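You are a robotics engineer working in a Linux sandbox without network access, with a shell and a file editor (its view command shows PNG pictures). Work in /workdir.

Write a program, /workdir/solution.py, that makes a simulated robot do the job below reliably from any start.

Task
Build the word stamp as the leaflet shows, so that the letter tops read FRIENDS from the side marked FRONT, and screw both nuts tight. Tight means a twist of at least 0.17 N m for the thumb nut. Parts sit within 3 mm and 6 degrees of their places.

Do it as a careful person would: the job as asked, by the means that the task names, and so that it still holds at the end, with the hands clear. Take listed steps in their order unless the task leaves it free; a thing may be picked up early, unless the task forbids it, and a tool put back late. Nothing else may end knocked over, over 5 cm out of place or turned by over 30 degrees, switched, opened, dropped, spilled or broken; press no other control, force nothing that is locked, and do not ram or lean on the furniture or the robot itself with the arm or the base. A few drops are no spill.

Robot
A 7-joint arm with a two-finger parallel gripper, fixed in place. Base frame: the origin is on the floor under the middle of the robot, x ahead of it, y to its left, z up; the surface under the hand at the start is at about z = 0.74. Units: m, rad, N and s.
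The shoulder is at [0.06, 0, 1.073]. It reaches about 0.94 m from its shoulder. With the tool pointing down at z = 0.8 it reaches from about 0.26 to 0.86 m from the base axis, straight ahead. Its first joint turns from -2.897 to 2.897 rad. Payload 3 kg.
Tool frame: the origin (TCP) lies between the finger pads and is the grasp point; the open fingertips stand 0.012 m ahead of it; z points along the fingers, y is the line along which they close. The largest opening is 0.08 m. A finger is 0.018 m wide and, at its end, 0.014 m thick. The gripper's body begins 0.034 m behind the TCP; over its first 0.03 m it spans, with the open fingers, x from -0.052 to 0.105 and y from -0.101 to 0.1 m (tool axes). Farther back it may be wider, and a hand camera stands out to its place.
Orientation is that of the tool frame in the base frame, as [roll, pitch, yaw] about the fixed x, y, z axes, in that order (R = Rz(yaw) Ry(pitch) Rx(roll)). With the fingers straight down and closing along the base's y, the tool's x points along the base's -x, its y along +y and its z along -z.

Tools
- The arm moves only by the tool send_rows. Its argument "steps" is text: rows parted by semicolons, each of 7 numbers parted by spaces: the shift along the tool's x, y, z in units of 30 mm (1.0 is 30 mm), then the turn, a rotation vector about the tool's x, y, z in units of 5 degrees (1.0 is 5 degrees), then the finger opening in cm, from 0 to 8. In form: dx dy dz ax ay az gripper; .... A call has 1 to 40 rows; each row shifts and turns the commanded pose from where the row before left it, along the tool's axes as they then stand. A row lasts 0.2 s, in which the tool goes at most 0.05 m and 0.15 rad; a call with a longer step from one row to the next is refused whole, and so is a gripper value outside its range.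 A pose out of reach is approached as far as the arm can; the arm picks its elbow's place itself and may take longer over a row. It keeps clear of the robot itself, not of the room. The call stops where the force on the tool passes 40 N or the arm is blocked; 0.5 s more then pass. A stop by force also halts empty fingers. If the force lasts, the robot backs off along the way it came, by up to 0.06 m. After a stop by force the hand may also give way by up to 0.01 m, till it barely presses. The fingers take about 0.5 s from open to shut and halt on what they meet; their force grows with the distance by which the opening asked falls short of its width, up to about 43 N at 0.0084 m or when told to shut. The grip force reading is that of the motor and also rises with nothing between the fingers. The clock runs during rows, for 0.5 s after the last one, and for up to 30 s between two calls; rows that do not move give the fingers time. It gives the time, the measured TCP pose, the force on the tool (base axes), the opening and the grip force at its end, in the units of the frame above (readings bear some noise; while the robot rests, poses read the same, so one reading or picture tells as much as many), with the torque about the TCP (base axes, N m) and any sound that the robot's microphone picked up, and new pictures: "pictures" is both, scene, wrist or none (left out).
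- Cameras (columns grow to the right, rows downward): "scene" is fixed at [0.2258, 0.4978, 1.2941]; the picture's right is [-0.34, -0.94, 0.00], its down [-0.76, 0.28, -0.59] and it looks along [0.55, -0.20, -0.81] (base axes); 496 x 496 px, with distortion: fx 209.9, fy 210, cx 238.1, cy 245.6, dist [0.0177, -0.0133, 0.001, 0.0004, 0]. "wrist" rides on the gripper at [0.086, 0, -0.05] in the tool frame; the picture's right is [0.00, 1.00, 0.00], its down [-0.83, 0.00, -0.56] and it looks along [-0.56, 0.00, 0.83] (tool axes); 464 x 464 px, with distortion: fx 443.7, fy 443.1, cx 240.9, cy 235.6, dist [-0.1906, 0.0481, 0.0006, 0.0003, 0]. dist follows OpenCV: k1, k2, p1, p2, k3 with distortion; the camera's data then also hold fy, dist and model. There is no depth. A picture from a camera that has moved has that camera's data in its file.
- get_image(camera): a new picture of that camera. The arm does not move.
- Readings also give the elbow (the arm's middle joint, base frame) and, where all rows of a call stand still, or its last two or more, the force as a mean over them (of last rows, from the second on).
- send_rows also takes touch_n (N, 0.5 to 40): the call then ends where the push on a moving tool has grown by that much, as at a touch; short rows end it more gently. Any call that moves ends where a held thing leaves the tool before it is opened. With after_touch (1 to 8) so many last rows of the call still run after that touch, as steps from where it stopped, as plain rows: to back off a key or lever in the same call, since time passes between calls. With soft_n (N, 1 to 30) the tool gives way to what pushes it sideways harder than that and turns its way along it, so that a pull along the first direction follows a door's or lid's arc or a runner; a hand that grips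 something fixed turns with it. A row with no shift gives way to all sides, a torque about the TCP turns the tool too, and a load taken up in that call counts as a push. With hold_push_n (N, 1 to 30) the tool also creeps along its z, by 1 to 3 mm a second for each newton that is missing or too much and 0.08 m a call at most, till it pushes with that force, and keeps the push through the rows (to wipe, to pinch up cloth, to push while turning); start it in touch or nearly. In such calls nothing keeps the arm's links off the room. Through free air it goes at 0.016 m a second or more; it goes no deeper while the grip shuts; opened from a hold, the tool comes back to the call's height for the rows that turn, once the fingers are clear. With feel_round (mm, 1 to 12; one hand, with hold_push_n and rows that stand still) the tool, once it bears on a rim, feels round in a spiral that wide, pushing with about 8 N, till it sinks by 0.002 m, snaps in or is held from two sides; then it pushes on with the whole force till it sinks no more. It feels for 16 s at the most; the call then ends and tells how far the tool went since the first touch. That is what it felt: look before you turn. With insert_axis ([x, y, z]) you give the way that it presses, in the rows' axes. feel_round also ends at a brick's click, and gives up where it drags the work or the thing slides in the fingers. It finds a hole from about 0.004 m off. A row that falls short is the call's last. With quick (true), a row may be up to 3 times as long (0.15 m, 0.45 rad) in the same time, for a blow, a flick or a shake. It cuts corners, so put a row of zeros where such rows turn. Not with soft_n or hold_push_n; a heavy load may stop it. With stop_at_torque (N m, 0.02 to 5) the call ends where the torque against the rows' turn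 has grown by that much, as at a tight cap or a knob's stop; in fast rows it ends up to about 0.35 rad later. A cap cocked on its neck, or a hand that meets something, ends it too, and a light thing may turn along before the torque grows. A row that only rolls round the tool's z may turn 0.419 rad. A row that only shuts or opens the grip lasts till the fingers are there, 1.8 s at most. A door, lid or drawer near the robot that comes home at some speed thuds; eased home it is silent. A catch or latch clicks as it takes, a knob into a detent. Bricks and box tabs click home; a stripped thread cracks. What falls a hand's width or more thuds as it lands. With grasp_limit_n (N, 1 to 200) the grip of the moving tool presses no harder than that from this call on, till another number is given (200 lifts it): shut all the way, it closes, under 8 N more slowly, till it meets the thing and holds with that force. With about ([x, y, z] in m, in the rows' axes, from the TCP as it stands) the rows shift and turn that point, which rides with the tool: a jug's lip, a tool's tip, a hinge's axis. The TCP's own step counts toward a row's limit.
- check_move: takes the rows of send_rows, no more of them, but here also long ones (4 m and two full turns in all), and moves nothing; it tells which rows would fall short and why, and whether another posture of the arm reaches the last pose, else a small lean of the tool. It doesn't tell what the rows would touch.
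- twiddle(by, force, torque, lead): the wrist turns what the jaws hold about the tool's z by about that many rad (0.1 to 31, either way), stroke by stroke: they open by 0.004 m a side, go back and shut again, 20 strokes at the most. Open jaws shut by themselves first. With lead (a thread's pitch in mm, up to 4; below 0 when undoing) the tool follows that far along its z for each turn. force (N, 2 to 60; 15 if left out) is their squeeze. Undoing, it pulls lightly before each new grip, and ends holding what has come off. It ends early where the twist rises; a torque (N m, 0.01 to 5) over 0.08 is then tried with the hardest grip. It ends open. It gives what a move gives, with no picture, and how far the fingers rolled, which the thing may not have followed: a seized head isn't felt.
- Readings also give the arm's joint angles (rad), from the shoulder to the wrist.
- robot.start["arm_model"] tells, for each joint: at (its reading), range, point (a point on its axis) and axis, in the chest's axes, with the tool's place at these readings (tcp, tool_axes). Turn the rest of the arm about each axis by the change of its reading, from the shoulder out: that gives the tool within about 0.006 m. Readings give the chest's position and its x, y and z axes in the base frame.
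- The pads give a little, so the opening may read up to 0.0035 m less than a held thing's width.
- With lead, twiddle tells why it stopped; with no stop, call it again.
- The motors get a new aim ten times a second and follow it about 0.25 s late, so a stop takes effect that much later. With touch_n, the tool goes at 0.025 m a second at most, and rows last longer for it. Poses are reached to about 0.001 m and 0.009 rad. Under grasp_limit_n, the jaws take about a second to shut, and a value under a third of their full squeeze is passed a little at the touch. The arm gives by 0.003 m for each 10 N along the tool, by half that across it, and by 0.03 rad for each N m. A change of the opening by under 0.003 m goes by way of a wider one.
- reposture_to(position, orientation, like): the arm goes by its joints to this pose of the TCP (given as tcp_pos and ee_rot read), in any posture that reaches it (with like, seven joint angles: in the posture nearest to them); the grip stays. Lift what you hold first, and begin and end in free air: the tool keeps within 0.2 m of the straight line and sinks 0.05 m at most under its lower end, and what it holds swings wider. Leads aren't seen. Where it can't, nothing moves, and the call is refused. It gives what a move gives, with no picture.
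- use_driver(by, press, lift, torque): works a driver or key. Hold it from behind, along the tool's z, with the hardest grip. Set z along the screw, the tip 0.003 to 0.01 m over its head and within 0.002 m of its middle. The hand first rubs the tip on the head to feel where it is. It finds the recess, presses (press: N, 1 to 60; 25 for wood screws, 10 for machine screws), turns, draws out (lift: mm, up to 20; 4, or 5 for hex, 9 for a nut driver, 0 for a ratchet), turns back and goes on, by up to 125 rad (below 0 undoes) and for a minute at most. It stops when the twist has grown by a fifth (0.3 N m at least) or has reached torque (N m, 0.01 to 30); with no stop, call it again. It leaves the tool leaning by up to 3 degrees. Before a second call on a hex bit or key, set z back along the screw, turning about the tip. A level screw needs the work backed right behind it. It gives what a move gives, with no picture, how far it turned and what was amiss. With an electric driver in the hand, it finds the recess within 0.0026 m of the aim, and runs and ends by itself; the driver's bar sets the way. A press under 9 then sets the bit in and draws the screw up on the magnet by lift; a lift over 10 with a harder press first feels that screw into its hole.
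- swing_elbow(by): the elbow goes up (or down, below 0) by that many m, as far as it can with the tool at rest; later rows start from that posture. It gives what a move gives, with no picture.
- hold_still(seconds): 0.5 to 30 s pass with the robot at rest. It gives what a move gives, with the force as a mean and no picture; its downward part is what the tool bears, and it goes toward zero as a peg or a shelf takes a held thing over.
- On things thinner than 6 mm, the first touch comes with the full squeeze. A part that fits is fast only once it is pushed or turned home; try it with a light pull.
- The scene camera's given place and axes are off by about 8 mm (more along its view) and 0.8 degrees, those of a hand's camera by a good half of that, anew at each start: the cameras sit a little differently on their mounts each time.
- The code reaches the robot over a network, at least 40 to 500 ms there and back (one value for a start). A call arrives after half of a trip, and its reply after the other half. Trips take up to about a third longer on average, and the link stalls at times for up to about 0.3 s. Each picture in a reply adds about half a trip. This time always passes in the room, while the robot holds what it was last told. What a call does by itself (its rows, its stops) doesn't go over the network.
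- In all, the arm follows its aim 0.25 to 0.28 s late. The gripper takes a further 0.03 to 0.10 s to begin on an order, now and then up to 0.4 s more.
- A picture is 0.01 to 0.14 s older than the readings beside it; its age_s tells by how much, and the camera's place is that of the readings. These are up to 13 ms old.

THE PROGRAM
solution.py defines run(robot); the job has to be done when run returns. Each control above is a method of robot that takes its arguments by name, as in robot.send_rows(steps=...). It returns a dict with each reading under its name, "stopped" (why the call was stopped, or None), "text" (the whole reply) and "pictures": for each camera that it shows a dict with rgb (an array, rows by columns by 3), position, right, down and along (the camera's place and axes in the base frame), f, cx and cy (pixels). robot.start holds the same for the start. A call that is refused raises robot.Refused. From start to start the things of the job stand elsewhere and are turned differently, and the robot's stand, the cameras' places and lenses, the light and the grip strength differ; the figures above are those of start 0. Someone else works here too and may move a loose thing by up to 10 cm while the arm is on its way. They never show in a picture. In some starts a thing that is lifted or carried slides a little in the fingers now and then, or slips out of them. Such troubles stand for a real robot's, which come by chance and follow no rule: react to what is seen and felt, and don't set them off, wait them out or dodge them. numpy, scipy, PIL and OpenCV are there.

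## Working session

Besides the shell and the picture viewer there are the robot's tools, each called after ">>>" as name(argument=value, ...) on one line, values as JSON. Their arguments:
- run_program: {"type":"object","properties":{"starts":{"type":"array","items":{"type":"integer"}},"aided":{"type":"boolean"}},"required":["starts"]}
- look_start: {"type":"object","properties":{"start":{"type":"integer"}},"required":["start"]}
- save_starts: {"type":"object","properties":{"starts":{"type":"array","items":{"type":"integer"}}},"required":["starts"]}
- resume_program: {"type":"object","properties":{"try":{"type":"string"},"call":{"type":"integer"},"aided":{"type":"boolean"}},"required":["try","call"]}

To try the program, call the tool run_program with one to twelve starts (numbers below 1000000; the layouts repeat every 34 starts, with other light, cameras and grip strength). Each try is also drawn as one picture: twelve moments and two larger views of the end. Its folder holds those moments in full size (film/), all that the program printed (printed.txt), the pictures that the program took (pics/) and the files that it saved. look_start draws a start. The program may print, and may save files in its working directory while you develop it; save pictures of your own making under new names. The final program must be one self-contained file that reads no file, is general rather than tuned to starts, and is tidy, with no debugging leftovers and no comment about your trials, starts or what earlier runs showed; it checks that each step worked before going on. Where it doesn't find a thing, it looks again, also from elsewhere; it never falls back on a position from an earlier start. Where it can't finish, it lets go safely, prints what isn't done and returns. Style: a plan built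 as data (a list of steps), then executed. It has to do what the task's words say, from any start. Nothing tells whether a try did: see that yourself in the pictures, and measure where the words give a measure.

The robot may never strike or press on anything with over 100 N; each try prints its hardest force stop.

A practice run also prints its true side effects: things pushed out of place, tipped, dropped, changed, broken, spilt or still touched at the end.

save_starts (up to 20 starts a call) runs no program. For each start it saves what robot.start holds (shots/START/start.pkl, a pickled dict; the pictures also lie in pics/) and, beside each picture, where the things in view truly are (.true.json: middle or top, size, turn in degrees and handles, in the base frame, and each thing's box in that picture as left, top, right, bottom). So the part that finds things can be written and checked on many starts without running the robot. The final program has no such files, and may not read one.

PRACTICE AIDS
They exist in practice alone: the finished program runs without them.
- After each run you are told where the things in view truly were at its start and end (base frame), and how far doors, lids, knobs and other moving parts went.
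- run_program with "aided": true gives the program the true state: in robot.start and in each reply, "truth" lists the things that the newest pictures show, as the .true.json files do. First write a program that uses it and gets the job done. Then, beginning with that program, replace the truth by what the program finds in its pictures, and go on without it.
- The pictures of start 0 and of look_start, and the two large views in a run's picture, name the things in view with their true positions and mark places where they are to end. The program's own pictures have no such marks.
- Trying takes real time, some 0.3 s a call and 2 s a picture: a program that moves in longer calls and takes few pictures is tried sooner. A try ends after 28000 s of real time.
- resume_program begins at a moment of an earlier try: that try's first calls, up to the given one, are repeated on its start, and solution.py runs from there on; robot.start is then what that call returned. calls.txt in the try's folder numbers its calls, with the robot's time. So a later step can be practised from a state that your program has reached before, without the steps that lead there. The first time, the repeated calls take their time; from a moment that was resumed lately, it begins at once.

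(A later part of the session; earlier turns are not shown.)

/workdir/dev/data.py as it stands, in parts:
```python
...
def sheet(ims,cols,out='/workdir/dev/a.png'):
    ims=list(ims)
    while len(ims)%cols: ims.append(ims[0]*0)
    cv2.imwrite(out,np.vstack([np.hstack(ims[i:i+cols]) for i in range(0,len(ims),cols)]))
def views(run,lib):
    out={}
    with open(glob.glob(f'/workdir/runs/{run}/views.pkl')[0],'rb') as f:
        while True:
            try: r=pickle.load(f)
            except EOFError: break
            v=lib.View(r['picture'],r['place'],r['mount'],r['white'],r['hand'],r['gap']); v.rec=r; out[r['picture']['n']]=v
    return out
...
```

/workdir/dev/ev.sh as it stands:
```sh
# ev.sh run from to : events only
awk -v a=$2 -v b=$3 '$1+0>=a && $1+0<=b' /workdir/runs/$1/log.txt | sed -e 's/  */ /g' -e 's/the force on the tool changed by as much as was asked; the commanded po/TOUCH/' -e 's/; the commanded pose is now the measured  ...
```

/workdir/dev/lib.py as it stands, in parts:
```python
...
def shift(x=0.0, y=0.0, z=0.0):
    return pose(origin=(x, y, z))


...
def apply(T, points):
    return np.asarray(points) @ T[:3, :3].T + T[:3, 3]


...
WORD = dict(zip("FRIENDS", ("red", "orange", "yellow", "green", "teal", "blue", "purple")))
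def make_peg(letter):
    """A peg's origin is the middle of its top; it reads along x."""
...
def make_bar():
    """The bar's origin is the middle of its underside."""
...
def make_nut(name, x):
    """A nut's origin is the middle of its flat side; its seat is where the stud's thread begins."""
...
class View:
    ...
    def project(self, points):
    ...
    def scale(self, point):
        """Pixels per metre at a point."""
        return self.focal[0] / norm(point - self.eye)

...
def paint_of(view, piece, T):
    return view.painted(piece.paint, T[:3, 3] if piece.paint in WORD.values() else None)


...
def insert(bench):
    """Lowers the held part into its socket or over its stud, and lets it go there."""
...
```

```bash
cd /workdir/dev; sh ev.sh 016_start163 600 1100 200 | head -60
```

```text
 635.1 < choose_hold left nut True = Hold(c0.6 w22 o36 fits1 rest0 [0.0 0.0 3.0 h-150.0 t180.0]) 
 667.4 PRINT DROP left nut [ 0.042 -0.192] False
 670.8 PRINT drop left nut: the left nut slipped out of the fingers
 670.8 > survey 
 712.0 rec ([37.7 -212.0 -29.0 h169.3 t90.3] 0.7546) c[36.3, -219.4, -28.9] T<37.1 -220.6 -28.7 y-10 t90>  (1/)
 712.0 < choose_hold left nut True = Hold(c6.6 w22 o36 fits0 rest0 [0.0 8.8 -0.7 h90.0 t140.0]) 
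 742.7 < spot_for left nut = [-440.0 -170.0 -39.0 h30.0 t0.0] 
 779.8 rec ([-444.3 -172.6 -24.2 h-132.8 t0.0] 0.9412) c[-444.3, -172.6, -31.7] T<-443.2 -174.0 -31.7 y-83 t0>  (1/0)
 779.8 < choose_hold left nut True = Hold(c0.6 w22 o36 fits1 rest0 [0.0 0.0 0.0 h-135.0 t180.0]) 
 810.7 STOP swing the held thing left the tool at[-231.3 -12.7 75.7 h-20.0 t174.4] F[5.2, -4.0, -0.6] gap0.0
 810.7 PRINT drop left nut: the left nut slipped out of the fingers
 810.7 > survey 
 877.5 rec ([-506.6 -151.1 -24.1 h-1.0 t0.0] 0.9407) c[-506.6, -151.1, -31.6] T<-506.2 -152.3 -31.7 y-113 t0>  (2/0)
 877.5 < choose_hold left nut True = Hold(c0.6 w22 o36 fits1 rest0 [0.0 0.0 0.0 h-30.0 t180.0]) 
 911.7 PRINT DROP left nut [-0.089 -0.016] True
 915.0 PRINT drop left nut: the left nut slipped out of the fingers
 915.0 > survey 
 954.3 rec ([-98.5 -130.6 -39.8 h-61.3 t180.0] 0.8079) c[-98.5, -130.6, -32.3] T<-97.6 -132.1 -31.7 y-158 t180>  (1/0)
 954.3 < choose_hold left nut True = Hold(c15.2 w22 o36 fits0 rest90 [1.0 1.0 -17.6 h45.0 t25.0]) 
 987.2 < spot_for left nut = [200.0 -250.0 -39.0 h150.0 t0.0] 
 997.7 STOP send stopped in row 18: the held thing left the tool; the commanded pose is now the measured on at[167.9 -234.6 119.9 h-37.3 t134.6] F[0.5, -1.3, -0.3] gap0.0
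 997.7 PRINT drop left nut: the left nut slipped out of the fingers
 997.7 > survey 
 (0/2)
 1055.7 > survey 
```

```bash
cd /workdir/dev; sh ev.sh 016_start166 400 900 190 | head -50; echo; sh ev.sh 016_start170 600 1700 170 | head -70
```

```text
 415.7 < choose_hold bar True = Hold(c5.0 w20 o34 fits0 rest0 [-31.0 0.0 26.9 h180.0 t170.0]) 
 439.7 < spot_for bar = [-320.0 -170.0 -39.0 h0.0 t0.0] 
 484.8 rec ([-320.6 -170.1 -38.8 h0.2 t0.0] 0.8220) c[-320.6, -170.1, -22.8] T<-321.0 -169.4 -22.6 y180 t0>  (1/)
 484.8 < choose_hold bar True = Hold(c0.0 w20 o34 fits1 rest0 [22.0 0.0 26.0 h-0.0 t180.0]) 
 514.4 PRINT DROP bar [ 0.179 -0.001] False
 518.0 PRINT drop bar: the handle bar slipped out of the fingers
 518.0 > survey 
 556.3 rec ([204.4 16.2 -26.5 h153.5 t12.9] 0.7380) c[206.0, 19.4, -10.9] T<205.5 20.5 -9.6 y153 t19>  (1/1)
 572.7 PRINT drop bar: there is no place to look from
 572.7 < choose_hold bar True = Hold(c7.7 w20 o36 fits0 rest0 [-2.3 1.5 29.6 h-177.3 t162.0]) 
 585.4 < follow v70 bar = None T<205.5 20.5 -9.6 y153 t19> 
 597.4 rec ([204.0 15.4 -25.5 h153.5 t19.1] 0.7909) c[206.3, 20.1, -10.4] T<205.5 20.5 -9.6 y153 t19>  (1/0)
 597.4 PRINT drop bar: the handle bar is not where it was seen
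 597.4 < choose_hold bar True = Hold(c9.2 w20 o39 fits0 rest0 [0.0 3.1 29.5 h-0.0 t160.0]) 
 614.2 < follow v73 bar = None T<205.5 20.5 -9.6 y153 t19> 
 629.2 rec ([203.9 15.4 -26.3 h153.4 t19.1] 0.7871) c[206.2, 20.1, -11.2] T<205.5 20.5 -9.6 y153 t19>  (1/0)
 629.2 PRINT drop bar: the handle bar is not where it was seen
 629.2 < choose_hold bar True = Hold(c9.5 w20 o39 fits0 rest0 [-30.0 3.1 29.5 h-180.0 t160.0]) 
 657.0 < spot_for bar = [120.0 -250.0 -39.0 h-30.0 t0.0] 
 666.4 STOP swing the held thing left the tool at[95.7 -232.2 120.3 h150.1 t159.9] F[-0.5, -0.3, -0.6] gap0.0
 666.4 PRINT drop bar: the handle bar slipped out of the fingers
 666.4 > survey 
 719.5 rec ([101.5 93.3 7.2 h117.6 t0.0] 0.9829) c[101.5, 93.3, -11.2] T<100.5 94.0 -11.6 y118 t0>  (1/1)
 719.5 > survey 
 809.7 rec ([-0.4 2.9 0.8 h0.0 t164.2] 0.5973) c[-0.4, 7.3, -14.6] T<89.1 -417.9 -762.6 y173 t0> 7s (4/4)
 809.7 > survey 

 620.7 rec ([235.8 -250.9 -29.4 h58.1 t90.6] 0.8010) c[229.5, -246.9, -29.4] T<230.0 -248.2 -28.5 y-122 t90>  (1/)
 620.7 < choose_hold left nut True = Hold(c6.7 w22 o36 fits0 rest0 [0.0 8.2 -1.2 h-90.0 t115.0]) 
 641.6 < spot_for left nut = [-400.0 -170.0 -39.0 h-150.0 t0.0] 
 676.8 rec ([-404.6 -172.0 -24.0 h-143.4 t0.0] 0.9412) c[-404.6, -172.0, -31.5] T<-404.4 -173.5 -31.5 y-37 t0>  (1/0)
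 676.8 < choose_hold left nut True = Hold(c0.5 w22 o36 fits1 rest0 [0.0 0.0 0.0 h-120.0 t180.0]) 
 710.7 PRINT DROP left nut [-0.115 -0.003] True
 713.7 PRINT drop left nut: the left nut slipped out of the fingers
 713.7 > survey 
 764.8 rec ([-182.1 -28.4 -18.2 h136.8 t90.0] 0.7803) c[-169.5, -15.0, -18.2] T<-168.4 -16.1 -17.5 y137 t90> 4s (2/0)
 764.8 < choose_hold left nut True = None 11s
 764.8 > make_way left nut 
 764.8 < choose_hold peg I False = None 8s
 764.8 < choose_hold peg R False = Hold(c4.0 w24 o38 fits0 rest0 [0.0 -0.0 -5.8 h-0.0 t180.0]) 
 810.7 < spot_for peg R = [200.0 -210.0 -39.0 h90.0 t0.0] 
 839.1 rec ([200.1 -209.2 -2.0 h-90.1 t0.0] 0.9281) c[200.1, -209.2, -20.4] T<201.0 -210.7 -19.5 y-90 t0>  (1/0)
 839.1 < choose_hold left nut True = None 12s
 839.1 > make_way left nut 
 839.1 < choose_hold peg I False = None 9s
 839.1 < choose_hold peg D False = Hold(c5.5 w17 o31 fits0 rest0 [0.0 3.7 -5.5 h-90.0 t175.0]) 
 884.3 < spot_for peg D = [-400.0 -170.0 -39.0 h120.0 t0.0] 
 916.8 rec ([-399.8 -170.0 -1.2 h29.1 t0.0] 0.7222) c[-399.8, -170.0, -19.6] T<-399.4 -171.4 -19.5 y30 t0> 5s (1/0)
 916.8 < choose_hold left nut True = None 12s
 916.8 > make_way left nut 
 916.8 < choose_hold peg I False = None 9s
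 916.8 < choose_hold peg N False = Hold(c4.2 w24 o38 fits0 rest0 [-0.0 0.0 -5.8 h180.0 t180.0]) 
 963.0 < spot_for peg N = [-480.0 -210.0 -39.0 h30.0 t0.0] 
 1002.2 rec ([-480.4 -210.0 -1.7 h29.9 t0.0] 0.7756) c[-480.4, -210.0, -20.1] T<-480.0 -211.1 -19.5 y30 t0> 7s (3/1)
 1002.2 < choose_hold left nut True = None 13s
 1002.2 > make_way left nut 
 1002.2 < choose_hold peg I False = None 9s
 1002.2 < choose_hold peg D False = Hold(c4.0 w24 o38 fits0 rest0 [-0.0 0.0 -5.8 h180.0 t180.0]) 
 1056.6 < spot_for peg D = [-400.0 -170.0 -39.0 h30.0 t0.0] 
 1083.6 rec ([-400.1 -169.9 -1.4 h29.5 t0.0] 0.7127) c[-400.1, -169.9, -19.8] T<-399.4 -171.4 -19.5 y30 t0> 5s (1/0)
 1083.6 < choose_hold left nut True = None 10s
 1083.6 > make_way left nut 
 1083.6 < choose_hold peg I False = None 7s
 1083.6 < choose_hold peg D False = Hold(c4.0 w24 o38 fits0 rest0 [-0.0 0.0 -5.8 h180.0 t180.0]) 
 1124.8 < spot_for peg D = [-400.0 -170.0 -39.0 h30.0 t0.0] 
 1164.9 rec ([-400.4 -170.2 -2.1 h30.0 t0.0] 0.7686) c[-400.4, -170.2, -20.5] T<-399.4 -171.4 -19.5 y29 t0> 8s (4/0)
 1164.9 < choose_hold left nut True = None 13s
 1164.9 > make_way left nut 
 1164.9 < choose_hold peg I False = None 10s
 1164.9 < choose_hold peg D False = Hold(c4.0 w24 o38 fits0 rest0 [-0.0 0.0 -5.8 h180.0 t180.0]) 
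 1219.5 < spot_for peg D = [-400.0 -170.0 -39.0 h30.0 t0.0] 
 1244.1 rec ([-400.6 -170.0 -1.3 h28.9 t0.0] 0.7238) c[-400.6, -170.0, -19.7] T<-400.1 -170.6 -19.5 y30 t0> 5s (1/0)
 1244.1 < choose_hold left nut True = None 13s
 1244.1 > make_way left nut 
 1244.1 < choose_hold peg I False = None 9s
 1244.1 < choose_hold peg D False = Hold(c4.0 w24 o38 fits0 rest0 [0.0 -0.0 -5.8 h-0.0 t180.0]) 
 1286.9 < spot_for peg D = [-400.0 -170.0 -39.0 h180.0 t0.0] 
 1318.0 rec ([-400.3 -169.2 -1.3 h0.7 t0.0] 0.7360) c[-400.3, -169.2, -19.7] T<-400.1 -170.6 -19.5 y0 t0>  (1/0)
 1318.0 < choose_hold left nut True = None 6s
 1318.0 > make_way left nut 
 1318.0 < choose_hold peg I False = None 4s
 1318.0 < choose_hold peg D False = Hold(c4.0 w24 o38 fits0 rest0 [-0.0 0.0 -5.8 h180.0 t180.0]) 
 1350.7 < spot_for peg D = [-400.0 -170.0 -39.0 h30.0 t0.0] 
 1391.9 rec ([-399.2 -170.3 -2.5 h29.8 t0.0] 0.7826) c[-399.2, -170.3, -20.9] T<-398.7 -172.1 -19.5 y30 t0> 5s (4/0)
 1391.9 PRINT drop left nut: the left nut does not sit in its place
 1391.9 < choose_hold left nut True = None 10s
 1391.9 > make_way left nut 
 1391.9 < choose_hold peg I False = None 7s
 1391.9 < choose_hold peg D False = Hold(c4.0 w24 o38 fits0 rest0 [-0.0 0.0 -5.8 h180.0 t180.0]) 
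 1446.5 < spot_for peg D = [-400.0 -170.0 -39.0 h30.0 t0.0] 
 1485.0 rec ([-400.2 -170.2 -1.7 h30.0 t0.0] 0.7126) c[-400.2, -170.2, -20.1] T<-399.4 -171.4 -19.5 y30 t0> 5s (4/0)
 1485.0 < choose_hold left nut True = None 8s
 1485.0 > make_way left nut 
 1485.0 < choose_hold peg I False = None 5s
 1485.0 < choose_hold peg D False = Hold(c4.0 w24 o38 fits0 rest0 [-0.0 0.0 -5.8 h180.0 t180.0]) 
 1533.2 < spot_for peg D = [-400.0 -170.0 -39.0 h30.0 t0.0] 
 1565.3 rec ([-400.2 -170.3 -2.3 h30.1 t0.0] 0.7412) c[-400.2, -170.3, -20.7] T<-399.4 -171.4 -19.5 y30 t0> 5s (4/0)
```

```bash
cd /workdir/runs/016_start166; awk '$0 ~ /reposture/' calls.txt | sed -n 40,60p | cut -c1-200; grep -n "" calls.txt | sed -n 1,5p | cut -c1-200; awk '$1+0>=640 && $1+0<=670' log.txt | cut -c1-200
```

```text
123 326.8 s reposture_to
135 350.3 s reposture_to
138 357.5 s reposture_to
152 375.9 s reposture_to
153 380.4 s reposture_to
154 381.4 s reposture_to
176 414.8 s reposture_to
179 422.5 s reposture_to
193 443.0 s reposture_to
194 446.1 s reposture_to
195 447.2 s reposture_to
208 467.8 s reposture_to
209 476.1 s reposture_to
211 483.9 s reposture_to
214 494.9 s reposture_to
224 510.4 s reposture_to
225 513.2 s reposture_to
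226 514.4 s reposture_to
230 522.6 s reposture_to
232 526.3 s reposture_to
234 530.2 s reposture_to
1:1 1.0 s send_rows
2:2 1.4 s get_image
3:3 8.4 s send_rows
4:4 11.6 s reposture_to
5:5 12.5 s send_rows
  642.1    < shows handle bar [203.0 15.8 -26.2 h153.4 t19.1] 0.5969  = True agree0.89 readNone c[205.3, 20.5, -11.1] T<205.5 20.5 -9.6 y153 t19> 
  642.1   < follow v76 handle bar  = [203.0 15.8 -26.2 h153.4 t19.1] c[205.3, 20.5, -11.1] T<205.5 20.5 -9.6 y153 t19> 
  651.1   < settle  [232.8 8.4 2.6 h-26.6 t179.1]  = None at[233.2 8.7 3.0 h-26.8 t179.1] F[0.8, 0.8, -0.3] gap38.9 
  652.6   < grip  0  = None at[233.6 8.9 2.9 h-26.6 t179.0] F[-0.3, -0.3, 0.2] gap19.1 
  653.5   look v77 held c[205.9, 21.1, -10.9] T<207.6 24.0 -12.6 y154 t2> [203.6 16.4 -26.1 h153.4 t19.0]
  655.3   < nudge  (0 0 0.0200) 0.0050  = None at[233.5 8.9 23.5 h-26.6 t179.0] F[0.4, -0.7, -1.1] gap19.1 
  657.0  > put_down  
  657.0   < spot_for handle bar  = [120.0 -250.0 -39.0 h-30.0 t0.0]  
  666.4   STOP swing the held thing left the tool; the commanded pose is now the measured one  at[95.7 -232.2 120.3 h150.1 t159.9] F[-0.5, -0.3, -0.6] gap0.0
  666.4  ! put_down Trouble('the handle bar slipped out of the fingers')
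  666.4  PRINT drop handle bar: the handle bar slipped out of the fingers
  666.4  > find  
  666.4   > survey  
  668.1    < grip  0.0800  = None at[95.7 -232.1 120.2 h150.1 t159.9] F[-0.2, 0.2, 0.2] gap79.7 
```

```bash
cd /workdir/runs; for r in 013_* 014_* 016_*; do grep -H "STOP.*left the tool" $r/log.txt | sed -e 's/  */ /g' -e 's/; the commanded.*at\[/ at[/' -e 's/log.txt//' | cut -c1-150; done
```

```text
013_start103/: 542.3 STOP send stopped in row 3: the held thing left the tool at[-16.6 0.7 21.7 h0.1 t179.8] F[0.3, 0.1, 0.1] gap33.4
013_start103/: 590.6 STOP send stopped in row 3: the held thing left the tool at[3.6 0.0 22.2 h-0.3 t179.9] F[0.8, -0.2, 0.0] gap33.2
013_start103/: 637.0 STOP send stopped in row 3: the held thing left the tool at[22.7 0.5 19.9 h-0.0 t179.9] F[0.1, 0.5, 1.0] gap33.5
013_start105/: 412.2 STOP swing the held thing left the tool at[-319.5 -173.3 76.8 h89.8 t175.1] F[-0.1, 1.1, -0.3] gap0.1
013_start105/: 676.8 STOP send stopped in row 1: the held thing left the tool at[-320.2 -167.8 5.8 h-89.7 t150.2] F[-0.3, 0.4, -0.3] gap0.0
013_start105/: 1112.0 STOP send stopped in row 3: the held thing left the tool at[61.7 0.4 20.2 h-0.0 t179.9] F[0.5, -0.6, 1.9] gap33.6
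013_start113/: 681.1 STOP send stopped in row 3: the held thing left the tool at[3.0 -0.0 21.7 h-0.0 t179.8] F[-0.1, 0.6, 0.3] gap33.5
013_start113/: 871.2 STOP send stopped in row 3: the held thing left the tool at[61.7 -1.4 21.9 h0.4 t179.9] F[1.1, -0.1, 0.2] gap33.6
013_start119/: 628.9 STOP send stopped in row 3: the held thing left the tool at[40.9 1.0 21.9 h-0.3 t179.5] F[-0.3, -0.4, 0.9] gap33.2
013_start130/: 311.9 STOP swing the held thing left the tool at[-48.7 9.9 117.2 h-16.7 t179.5] F[1.6, -1.2, 0.8] gap0.1
013_start130/: 920.8 STOP swing the held thing left the tool at[173.3 -103.0 64.7 h-35.4 t165.0] F[0.1, 0.3, 1.6] gap0.1
013_start132/: 495.2 STOP send stopped in row 3: the held thing left the tool at[22.8 0.3 21.7 h0.0 t179.9] F[0.2, 0.0, 1.3] gap33.4
014_start145/: 243.0 STOP swing the held thing left the tool at[-50.3 -9.1 102.5 h-12.4 t179.9] F[-0.5, 1.2, -0.4] gap0.0
014_start145/: 362.4 STOP swing the held thing left the tool at[-350.0 -156.7 115.7 h51.8 t124.4] F[-0.6, -1.0, 0.0] gap0.0
014_start157/: 358.2 STOP swing the held thing left the tool at[-377.1 -150.8 59.7 h-54.9 t179.9] F[0.4, -0.5, -0.3] gap0.0
014_start157/: 534.0 STOP swing the held thing left the tool at[-101.1 -9.0 100.1 h-22.4 t179.8] F[1.2, 0.3, 0.5] gap0.0
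016_start161/: 441.4 STOP swing the held thing left the tool at[16.0 -64.7 62.7 h-130.3 t172.4] F[0.6, 2.1, 1.1] gap0.1
016_start161/: 645.2 STOP swing the held thing left the tool at[-482.1 -174.6 62.2 h95.5 t179.9] F[-0.1, -0.2, 1.7] gap0.0
016_start161/: 1440.9 STOP swing the held thing left the tool at[-470.3 -209.0 96.1 h42.7 t177.8] F[-0.5, 0.4, 0.4] gap0.1
016_start163/: 810.7 STOP swing the held thing left the tool at[-231.3 -12.7 75.7 h-20.0 t174.4] F[5.2, -4.0, -0.6] gap0.0
016_start163/: 997.7 STOP send stopped in row 18: the held thing left the tool at[167.9 -234.6 119.9 h-37.3 t134.6] F[0.5, -1.3, -0.3] gap0.0
016_start166/: 666.4 STOP swing the held thing left the tool at[95.7 -232.2 120.3 h150.1 t159.9] F[-0.5, -0.3, -0.6] gap0.0
016_start167/: 1362.2 STOP send stopped in row 5: the held thing left the tool at[255.0 -261.6 74.1 h-9.7 t169.5] F[0.6, -0.4, -0.2] gap0.1
016_start169/: 752.0 STOP swing the held thing left the tool at[226.0 -65.1 115.0 h-62.5 t157.1] F[2.7, 4.7, -2.7] gap0.0
016_start171/: 433.1 STOP swing the held thing left the tool at[353.1 -35.2 72.4 h-81.9 t178.9] F[-0.4, 0.9, 0.3] gap0.0
016_start171/: 1146.9 STOP swing the held thing left the tool at[9.5 -117.0 136.7 h63.9 t179.7] F[0.6, 1.1, -1.0] gap0.1
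016_start172/: 341.2 STOP swing the held thing left the tool at[-48.9 40.8 100.2 h30.2 t179.7] F[-0.5, -1.8, 1.5] gap0.0
016_start172/: 657.4 STOP swing the held thing left the tool at[68.7 98.1 120.9 h-5.3 t152.6] F[-0.1, 0.6, -0.2] gap0.1
016_start172/: 1193.9 STOP swing the held thing left the tool at[314.9 -199.2 120.9 h-176.6 t179.7] F[-1.5, -1.0, 0.7] gap0.0
```

```bash
cd /workdir/dev; cat t_rec.py data.py; grep -E "shows|recognise|PRINT|> survey" ../runs/016_start168/log.txt | sed -e 's/  */ /g' | cut -c1-190 | head -50
```

```text
# re-run the logged recognise / follow calls
import sys,re; sys.path.insert(0,'/workdir/dev')
import lib,data,numpy as np
from lib import *
what=sys.argv[1]; out=[]
for run in sys.argv[2:]:
    V=data.views(run,lib); parts={p.name:p for p in [*map(make_peg,WORD),make_bar(),make_nut('left nut',-STUD_X),make_nut('right nut',STUD_X)]}
    for l in open(f'/workdir/runs/{run}/log.txt'):
        l=re.sub(' +',' ',l)
        m=re.search(r'< recognise \((.*?)\) (.*?) \[(\S+) (\S+) (\S+) h(\S+) t(\S+)\] = (.*)',l) or re.search(r'< follow (v\d+) (.*?) = ()()()()()(.*)',l)
        if not m or not re.search(what,m[2]): continue
        views=[V[int(x[1:])] for x in m[1].split()]; part=parts[m[2]]; r=views[-1].rec
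        bl=[FRAME.box,*[s.box for s in STUDS]]+[b for k,(T,f) in r['parts'].items() if T is not None and k!=part.name for b in placed(T,parts[k].shape)]
        if m[3]:
            rough=shift(*[float(m[k])/1e3 for k in (3,4,5)])@turn('z',float(m[6]))@turn('x',float(m[7])); T,s=recognise(views,part,rough,bl) or (None,0)
        else: part.pose=r['parts'][part.name][0]; T,s=follow(views[0],part,bl),0
        key='handle bar' if part.long else part.pieces[0].paint+' letter peg' if part.letter else 'thumb nut'
        old='None' not in m[8][:6]
        if T is None:
            if old: print(run,m[1],m[2],'LOST',m[8][:80])
            out.append((bool(m[3]),np.nan,0,old)); continue
        c=apply(T,(0,0,-0.0184) if part.letter else (0,0,0.016) if part.long else (0,0,-0.0075))
        ts=[t for v in views for t in v.rec['truth'] if t['name']==key]
        e,t=min([(norm(apply(inv(r['place']),t['centre'])-c)*1e3,t) for t in ts],key=lambda x:x[0],default=(99,{}))
        if e>2.6 or abs(t.get('tilt',0)-angle_between(T[:3,2],UP))>8: print(run,m[1],m[2],'ERR',round(e,1),'share',round(s,2),'tilt',angle_between(T[:3,2],UP).round(),t.get('tilt'))
        out.append((bool(m[3]),e,s,old))
out=np.array(out,float)
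for k in (1,0):
    o=out[out[:,0]==k]; ok=np.isfinite(o[:,1]); print('recognise' if k else 'follow',len(o),'found',ok.sum(),'before',o[:,3].sum(),'err',np.percentile(o[ok,1],[50,90,100]).round(1),'share',np.percentile(o[ok,2],[0,5,20,50]).round(2))
import sys,pickle,time,glob; sys.path.insert(0,'/workdir/dev')
import numpy as np, cv2
np.set_printoptions(suppress=True,linewidth=200)
def load(s,lib):
    D=pickle.load(open(glob.glob(f'/workdir/runs/008_start{s}/log.pkl')[0],'rb'))
    w=lib.white_point([lib.View(p) for n,p,t in D['log'] if n=='survey']); D['white']=w
    D['views']=[(n,lib.View(p,D['place'],D['mount'],w,t,0.08)) for n,p,t in D['log']]
    return D
STARTS=(8,10,38,45,49,51,52,56)
def draw(lib,v,pieces,T,half=0.035,size=230,text='',centre=None):
    c=v.project(lib.apply(T,pieces[0].box[0][:3,3]) if centre is None else centre); r=half*v.scale(T[:3,3]); k=size/2/r
    M=np.array([[k,0,size/2-k*c[0]],[0,k,size/2-k*c[1]]])
    im=cv2.warpAffine(np.clip(v.rgb[...,::-1],0,255).astype(np.uint8),M,(size,size),flags=cv2.INTER_CUBIC)
    for piece,pts,px,ac,rim in lib.visible_edges(v,pieces,T,[]):
        for p in px: cv2.circle(im,tuple((M@[*p,1]).round().astype(int).tolist()),1,(255,255,0),-1)
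    cv2.putText(im,text,(2,12),0,0.4,(0,255,255),1)
    return im
def sheet(ims,cols,out='/workdir/dev/a.png'):
    ims=list(ims)
    while len(ims)%cols: ims.append(ims[0]*0)
    cv2.imwrite(out,np.vstack([np.hstack(ims[i:i+cols]) for i in range(0,len(ims),cols)]))
def views(run,lib):
    out={}
    with open(glob.glob(f'/workdir/runs/{run}/views.pkl')[0],'rb') as f:
        while True:
            try: r=pickle.load(f)
            except EOFError: break
            v=lib.View(r['picture'],r['place'],r['mount'],r['white'],r['hand'],r['gap']); v.rec=r; out[r['picture']['n']]=v
    return out
def bgr(v,text=None,size=None):
    im=np.ascontiguousarray(v.picture['rgb'][...,::-1]).astype(np.uint8)
    cv2.putText(im,str(v.picture.get('n')) if text is None else text,(4,18),0,0.6,(0,255,255),2)
    return im if size is None else cv2.resize(im,(size,size),interpolation=cv2.INTER_AREA)
 35.9 > survey 
 75.7 < shows peg F [-462.8 -56.9 -1.8 h176.8 t0.3] 0.9056 = True agree0.90 read0.8720 c[-462.7, -56.9, -20.2] T<-463.1 -56.5 -20.7 y177 t0> 
 75.7 < recognise (v15 v16) peg F [-465.0 -60.0 -12.2 h0.0 t0.0] = ([-462.7 -56.9 -1.8 h176.8 t0.0] 0.9056) c[-462.7, -56.9, -20.2] T<-463.1 -56.5 -20.7 y177 t0> 
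 89.1 < shows peg R [-22.3 -71.6 -9.3 h-174.4 t75.1] 0.3083 = False agree-0.23 readNone c[-20.6, -89.3, -14.0] T<-22.7 -82.2 -11.7 y33 t0> 
 89.1 < recognise (v17 v18) peg R [-21.0 -81.0 -3.1 h0.0 t0.0] = None T<-22.7 -82.2 -11.7 y33 t0> 
 102.4 < recognise (v19 v20) peg R [201.0 21.0 -3.1 h90.0 t0.0] = None T<-22.7 -82.2 -11.7 y33 t0> 
 114.0 < shows peg E [-27.0 112.2 6.2 h-83.8 t1.0] 0.8020 = True agree0.82 read0.8814 c[-26.7, 112.3, -12.2] T<-27.3 112.9 -11.7 y-84 t0> 
 114.0 < recognise (v21 v22) peg E [-27.0 114.0 -3.1 h90.0 t0.0] = ([-26.8 112.3 6.2 h-83.8 t0.0] 0.8020) c[-26.8, 112.3, -12.2] T<-27.3 112.9 -11.7 y-84 t0> 4s
 129.3 < shows peg N [-354.2 -65.2 7.4 h33.6 t1.8] 0.7231 = True agree0.05 read0.8982 c[-353.9, -64.8, -10.9] T<-355.0 -64.9 -11.7 y32 t0> 
 129.3 < recognise (v23 v24) peg N [-354.0 -63.0 -3.1 h0.0 t0.0] = ([-354.0 -65.0 7.4 h33.6 t0.0] 0.7231) c[-354.0, -65.0, -11.0] T<-355.0 -64.9 -11.7 y32 t0> 
 142.4 < shows peg D [47.9 102.7 6.8 h-42.8 t0.6] 0.9568 = True agree0.86 read0.9275 c[48.0, 102.9, -11.6] T<46.9 103.3 -11.7 y-43 t0> 
 142.4 < recognise (v25 v26) peg D [51.0 114.0 -3.1 h135.0 t0.0] = ([47.9 102.8 6.8 h-42.8 t0.0] 0.9568) c[47.9, 102.8, -11.6] T<46.9 103.3 -11.7 y-43 t0> 4s
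 157.0 < shows peg S [-131.9 -237.1 -2.0 h20.0 t0.7] 0.7604 = True agree0.29 read0.6719 c[-131.8, -236.8, -20.4] T<-132.5 -235.8 -20.7 y19 t0> 
 157.0 < recognise (v27 v28) peg S [-135.0 -237.0 -12.2 h0.0 t0.0] = ([-131.9 -237.0 -2.0 h20.0 t0.0] 0.7604) c[-131.9, -237.0, -20.4] T<-132.5 -235.8 -20.7 y19 t0> 4s
 175.4 < shows handle bar [277.2 58.3 -29.8 h12.1 t0.3] 0.8392 = True agree0.67 readNone c[277.2, 58.4, -13.8] T<276.4 59.0 -13.7 y12 t0> 
 175.4 < recognise (v29 v30) handle bar [279.0 60.0 -30.0 h12.0 t0.0] = ([277.2 58.3 -29.8 h12.1 t0.0] 0.8392) c[277.2, 58.3, -13.8] T<276.4 59.0 -13.7 y12 t0> 
 187.5 < shows left nut [200.0 -41.0 -15.0 h-72.1 t1.0] 0.9044 = True agree0.89 readNone c[199.9, -40.9, -22.5] T<198.8 -40.3 -22.7 y180 t0> 
 187.5 < recognise (v31 v32) left nut [198.0 -45.0 -7.0 h0.0 t0.0] = ([199.9 -41.0 -15.0 h-72.1 t0.0] 0.9044) c[199.9, -41.0, -22.5] T<198.8 -40.3 -22.7 y180 t0> 
 201.7 < shows right nut [255.0 -31.2 -15.1 h95.6 t1.4] 0.9044 = True agree0.89 readNone c[254.8, -31.3, -22.6] T<254.0 -30.7 -22.7 y2 t0> 
 201.7 < recognise (v33 v34) right nut [255.0 -36.0 -7.0 h0.0 t0.0] = ([254.9 -31.2 -15.1 h95.6 t0.0] 0.9044) c[254.9, -31.2, -22.6] T<254.0 -30.7 -22.7 y2 t0> 
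 214.9 < recognise (v35 v36) peg I [-306.0 168.0 -3.1 h0.0 t0.0] = None T<-307.8 159.0 -11.7 y-7 t0> 
 214.9 PRINT find the loose parts: there is no place to look from
 214.9 > survey 
 250.2 < shows peg F [-462.7 -56.8 -2.6 h177.0 t0.4] 0.8842 = True agree0.61 read0.8941 c[-462.7, -57.0, -21.0] T<-463.1 -56.5 -20.7 y177 t0> 
 250.2 < recognise (v43 v44) peg F [-468.0 -60.0 -12.2 h0.0 t0.0] = ([-462.7 -56.9 -2.6 h177.0 t0.0] 0.8842) c[-462.7, -56.9, -21.0] T<-463.1 -56.5 -20.7 y177 t0> 
 263.4 < shows peg R [-22.3 -82.9 7.1 h32.7 t0.3] 0.8854 = True agree0.12 read0.9321 c[-22.2, -82.9, -11.3] T<-22.7 -82.2 -11.7 y33 t0> 
 263.4 < recognise (v45 v46) peg R [-24.0 -87.0 -3.1 h0.0 t0.0] = ([-22.2 -82.9 7.1 h32.7 t0.0] 0.8854) c[-22.2, -82.9, -11.3] T<-22.7 -82.2 -11.7 y33 t0> 
 277.7 < shows peg E [-27.1 112.4 6.1 h-84.7 t1.0] 0.8042 = True agree0.57 read0.8834 c[-26.8, 112.4, -12.3] T<-27.3 112.9 -11.7 y-84 t0> 
 277.7 < recognise (v47 v48) peg E [-27.0 117.0 -3.1 h0.0 t0.0] = ([-26.9 112.4 6.1 h-84.7 t0.0] 0.8042) c[-26.9, 112.4, -12.3] T<-27.3 112.9 -11.7 y-84 t0> 
 292.6 < recognise (v49 v50) peg N [-360.0 -60.0 -3.1 h45.0 t0.0] = None T<-355.0 -64.9 -11.7 y32 t0> 
 302.5 < shows peg D [47.8 102.7 6.6 h-43.4 t1.6] 0.8929 = True agree0.72 read0.9222 c[48.1, 103.2, -11.8] T<46.9 103.3 -11.7 y-43 t0> 
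 302.5 < recognise (v51 v52) peg D [48.0 105.0 -3.1 h135.0 t0.0] = ([47.9 102.9 6.6 h-43.4 t0.0] 0.8929) c[47.9, 102.9, -11.8] T<46.9 103.3 -11.7 y-43 t0> 
 316.5 < shows peg S [-131.9 -236.6 -1.9 h18.3 t0.8] 0.7371 = True agree0.36 read0.6518 c[-131.7, -236.4, -20.3] T<-132.5 -235.8 -20.7 y19 t0> 
 316.5 < recognise (v53 v54) peg S [-126.0 -234.0 -12.2 h0.0 t0.0] = ([-131.8 -236.5 -1.9 h18.3 t0.0] 0.7371) c[-131.8, -236.5, -20.3] T<-132.5 -235.8 -20.7 y19 t0> 
 332.2 < shows handle bar [277.2 58.6 -30.5 h12.1 t0.7] 0.9392 = True agree0.65 readNone c[277.2, 58.8, -14.5] T<276.4 59.0 -13.7 y12 t0> 
 332.2 < recognise (v55 v56) handle bar [276.0 57.0 -30.0 h12.0 t0.0] = ([277.2 58.6 -30.5 h12.1 t0.0] 0.9392) c[277.2, 58.6, -14.5] T<276.4 59.0 -13.7 y12 t0> 
 344.3 < shows left nut [199.8 -41.0 -15.4 h-159.4 t2.5] 0.9481 = True agree0.88 readNone c[199.6, -40.7, -22.9] T<198.8 -40.3 -22.7 y180 t0> 
 344.3 < recognise (v57 v58) left nut [201.0 -45.0 -7.0 h0.0 t0.0] = ([199.7 -40.8 -15.4 h-159.4 t0.0] 0.9481) c[199.7, -40.8, -22.9] T<198.8 -40.3 -22.7 y180 t0> 
 358.0 < shows right nut [255.1 -31.3 -14.8 h24.3 t0.8] 0.8971 = True agree0.86 readNone c[255.0, -31.3, -22.3] T<254.0 -30.7 -22.7 y2 t0> 
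 358.0 < recognise (v59 v60) right nut [258.0 -33.0 -7.0 h0.0 t0.0] = ([255.0 -31.3 -14.8 h24.3 t0.0] 0.8971) c[255.0, -31.3, -22.3] T<254.0 -30.7 -22.7 y2 t0> 
 372.1 < shows peg I [-306.5 157.3 10.6 h-162.7 t73.8] 0.3472 = False agree0.13 read0.6162 c[-311.8, 174.2, 5.4] T<-307.8 159.0 -11.7 y-7 t0> 
 372.1 < recognise (v61 v62) peg I [-312.0 162.0 -3.1 h90.0 t0.0] = None T<-307.8 159.0 -11.7 y-7 t0> 
 372.1 PRINT find the loose parts: there is no place to look from
 372.1 > survey 
 410.5 < shows peg F [-462.3 -57.1 -1.9 h177.0 t0.7] 0.8958 = True agree0.65 read0.8281 c[-462.5, -57.2, -20.3] T<-463.1 -56.5 -20.7 y177 t0> 
 410.5 < recognise (v69 v70) peg F [-465.0 -60.0 -12.2 h0.0 t0.0] = ([-462.4 -57.2 -1.9 h177.0 t0.0] 0.8958) c[-462.4, -57.2, -20.3] T<-463.1 -56.5 -20.7 y177 t0> 
 423.9 < shows peg R [-22.2 -82.9 7.0 h33.3 t0.4] 0.8933 = False agree-0.38 read0.8852 c[-22.0, -82.9, -11.4] T<-22.7 -82.2 -11.7 y33 t0> 
 423.9 < recognise (v71 v72) peg R [-18.0 -87.0 -3.1 h45.0 t0.0] = None T<-22.7 -82.2 -11.7 y33 t0> 
 438.1 < recognise (v73 v74) peg R [63.0 3.0 -3.1 h0.0 t0.0] = None T<-22.7 -82.2 -11.7 y33 t0> 
 449.5 < shows peg E [-27.1 112.3 6.3 h-82.7 t0.5] 0.8737 = True agree0.83 read0.8798 c[-26.9, 112.2, -12.1] T<-27.3 112.9 -11.7 y-84 t0> 
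```

```bash
cd /workdir/dev; cat > t_crop.py <<'E'
# crops round the true place: t_crop.py run name n,n ...
import sys; sys.path.insert(0,'/workdir/dev')
import lib,data,numpy as np,cv2
from lib import *
ims=[]
for a in sys.argv[1:]:
    run,name,ns=a.split(':'); V=data.views(run,lib); part=make_peg(name) if len(name)==1 else make_nut('n',0) if name=='nut' else make_bar()
    for n in ns.split(','):
        v=V[int(n)]; key=(WORD[name]+' letter peg') if len(name)==1 else 'thumb nut' if name=='nut' else 'handle bar'
        ts=[apply(inv(v.rec['place']),t['centre']) for t in v.rec['truth'] if t['name']==key]
        c=min(ts,key=lambda p:norm(v.project(p)-232)); px=v.project(c); r=(0.045 if name!='bar' else 0.13)*v.scale(c); size=200; k=size/2/r
        M=np.array([[k,0,size/2-k*px[0]],[0,k,size/2-k*px[1]]])
        im=cv2.warpAffine(np.clip(v.rgb[...,::-1],0,255).astype(np.uint8),M,(size,size),flags=cv2.INTER_CUBIC)
        p=cv2.warpAffine((paint_of(v,part.pieces[0],shift(*c))*255).astype(np.uint8),M,(size,size))
        cv2.putText(im,n,(2,12),0,0.4,(0,255,255),1); ims.append(np.vstack([im,np.dstack([p]*3)]))
data.sheet(ims,min(len(ims),8))
E
python3 t_crop.py 016_start168:R:17,18,71,72 016_start168:N:49,50 016_start168:I:35,36
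```

```text
(no output)
```

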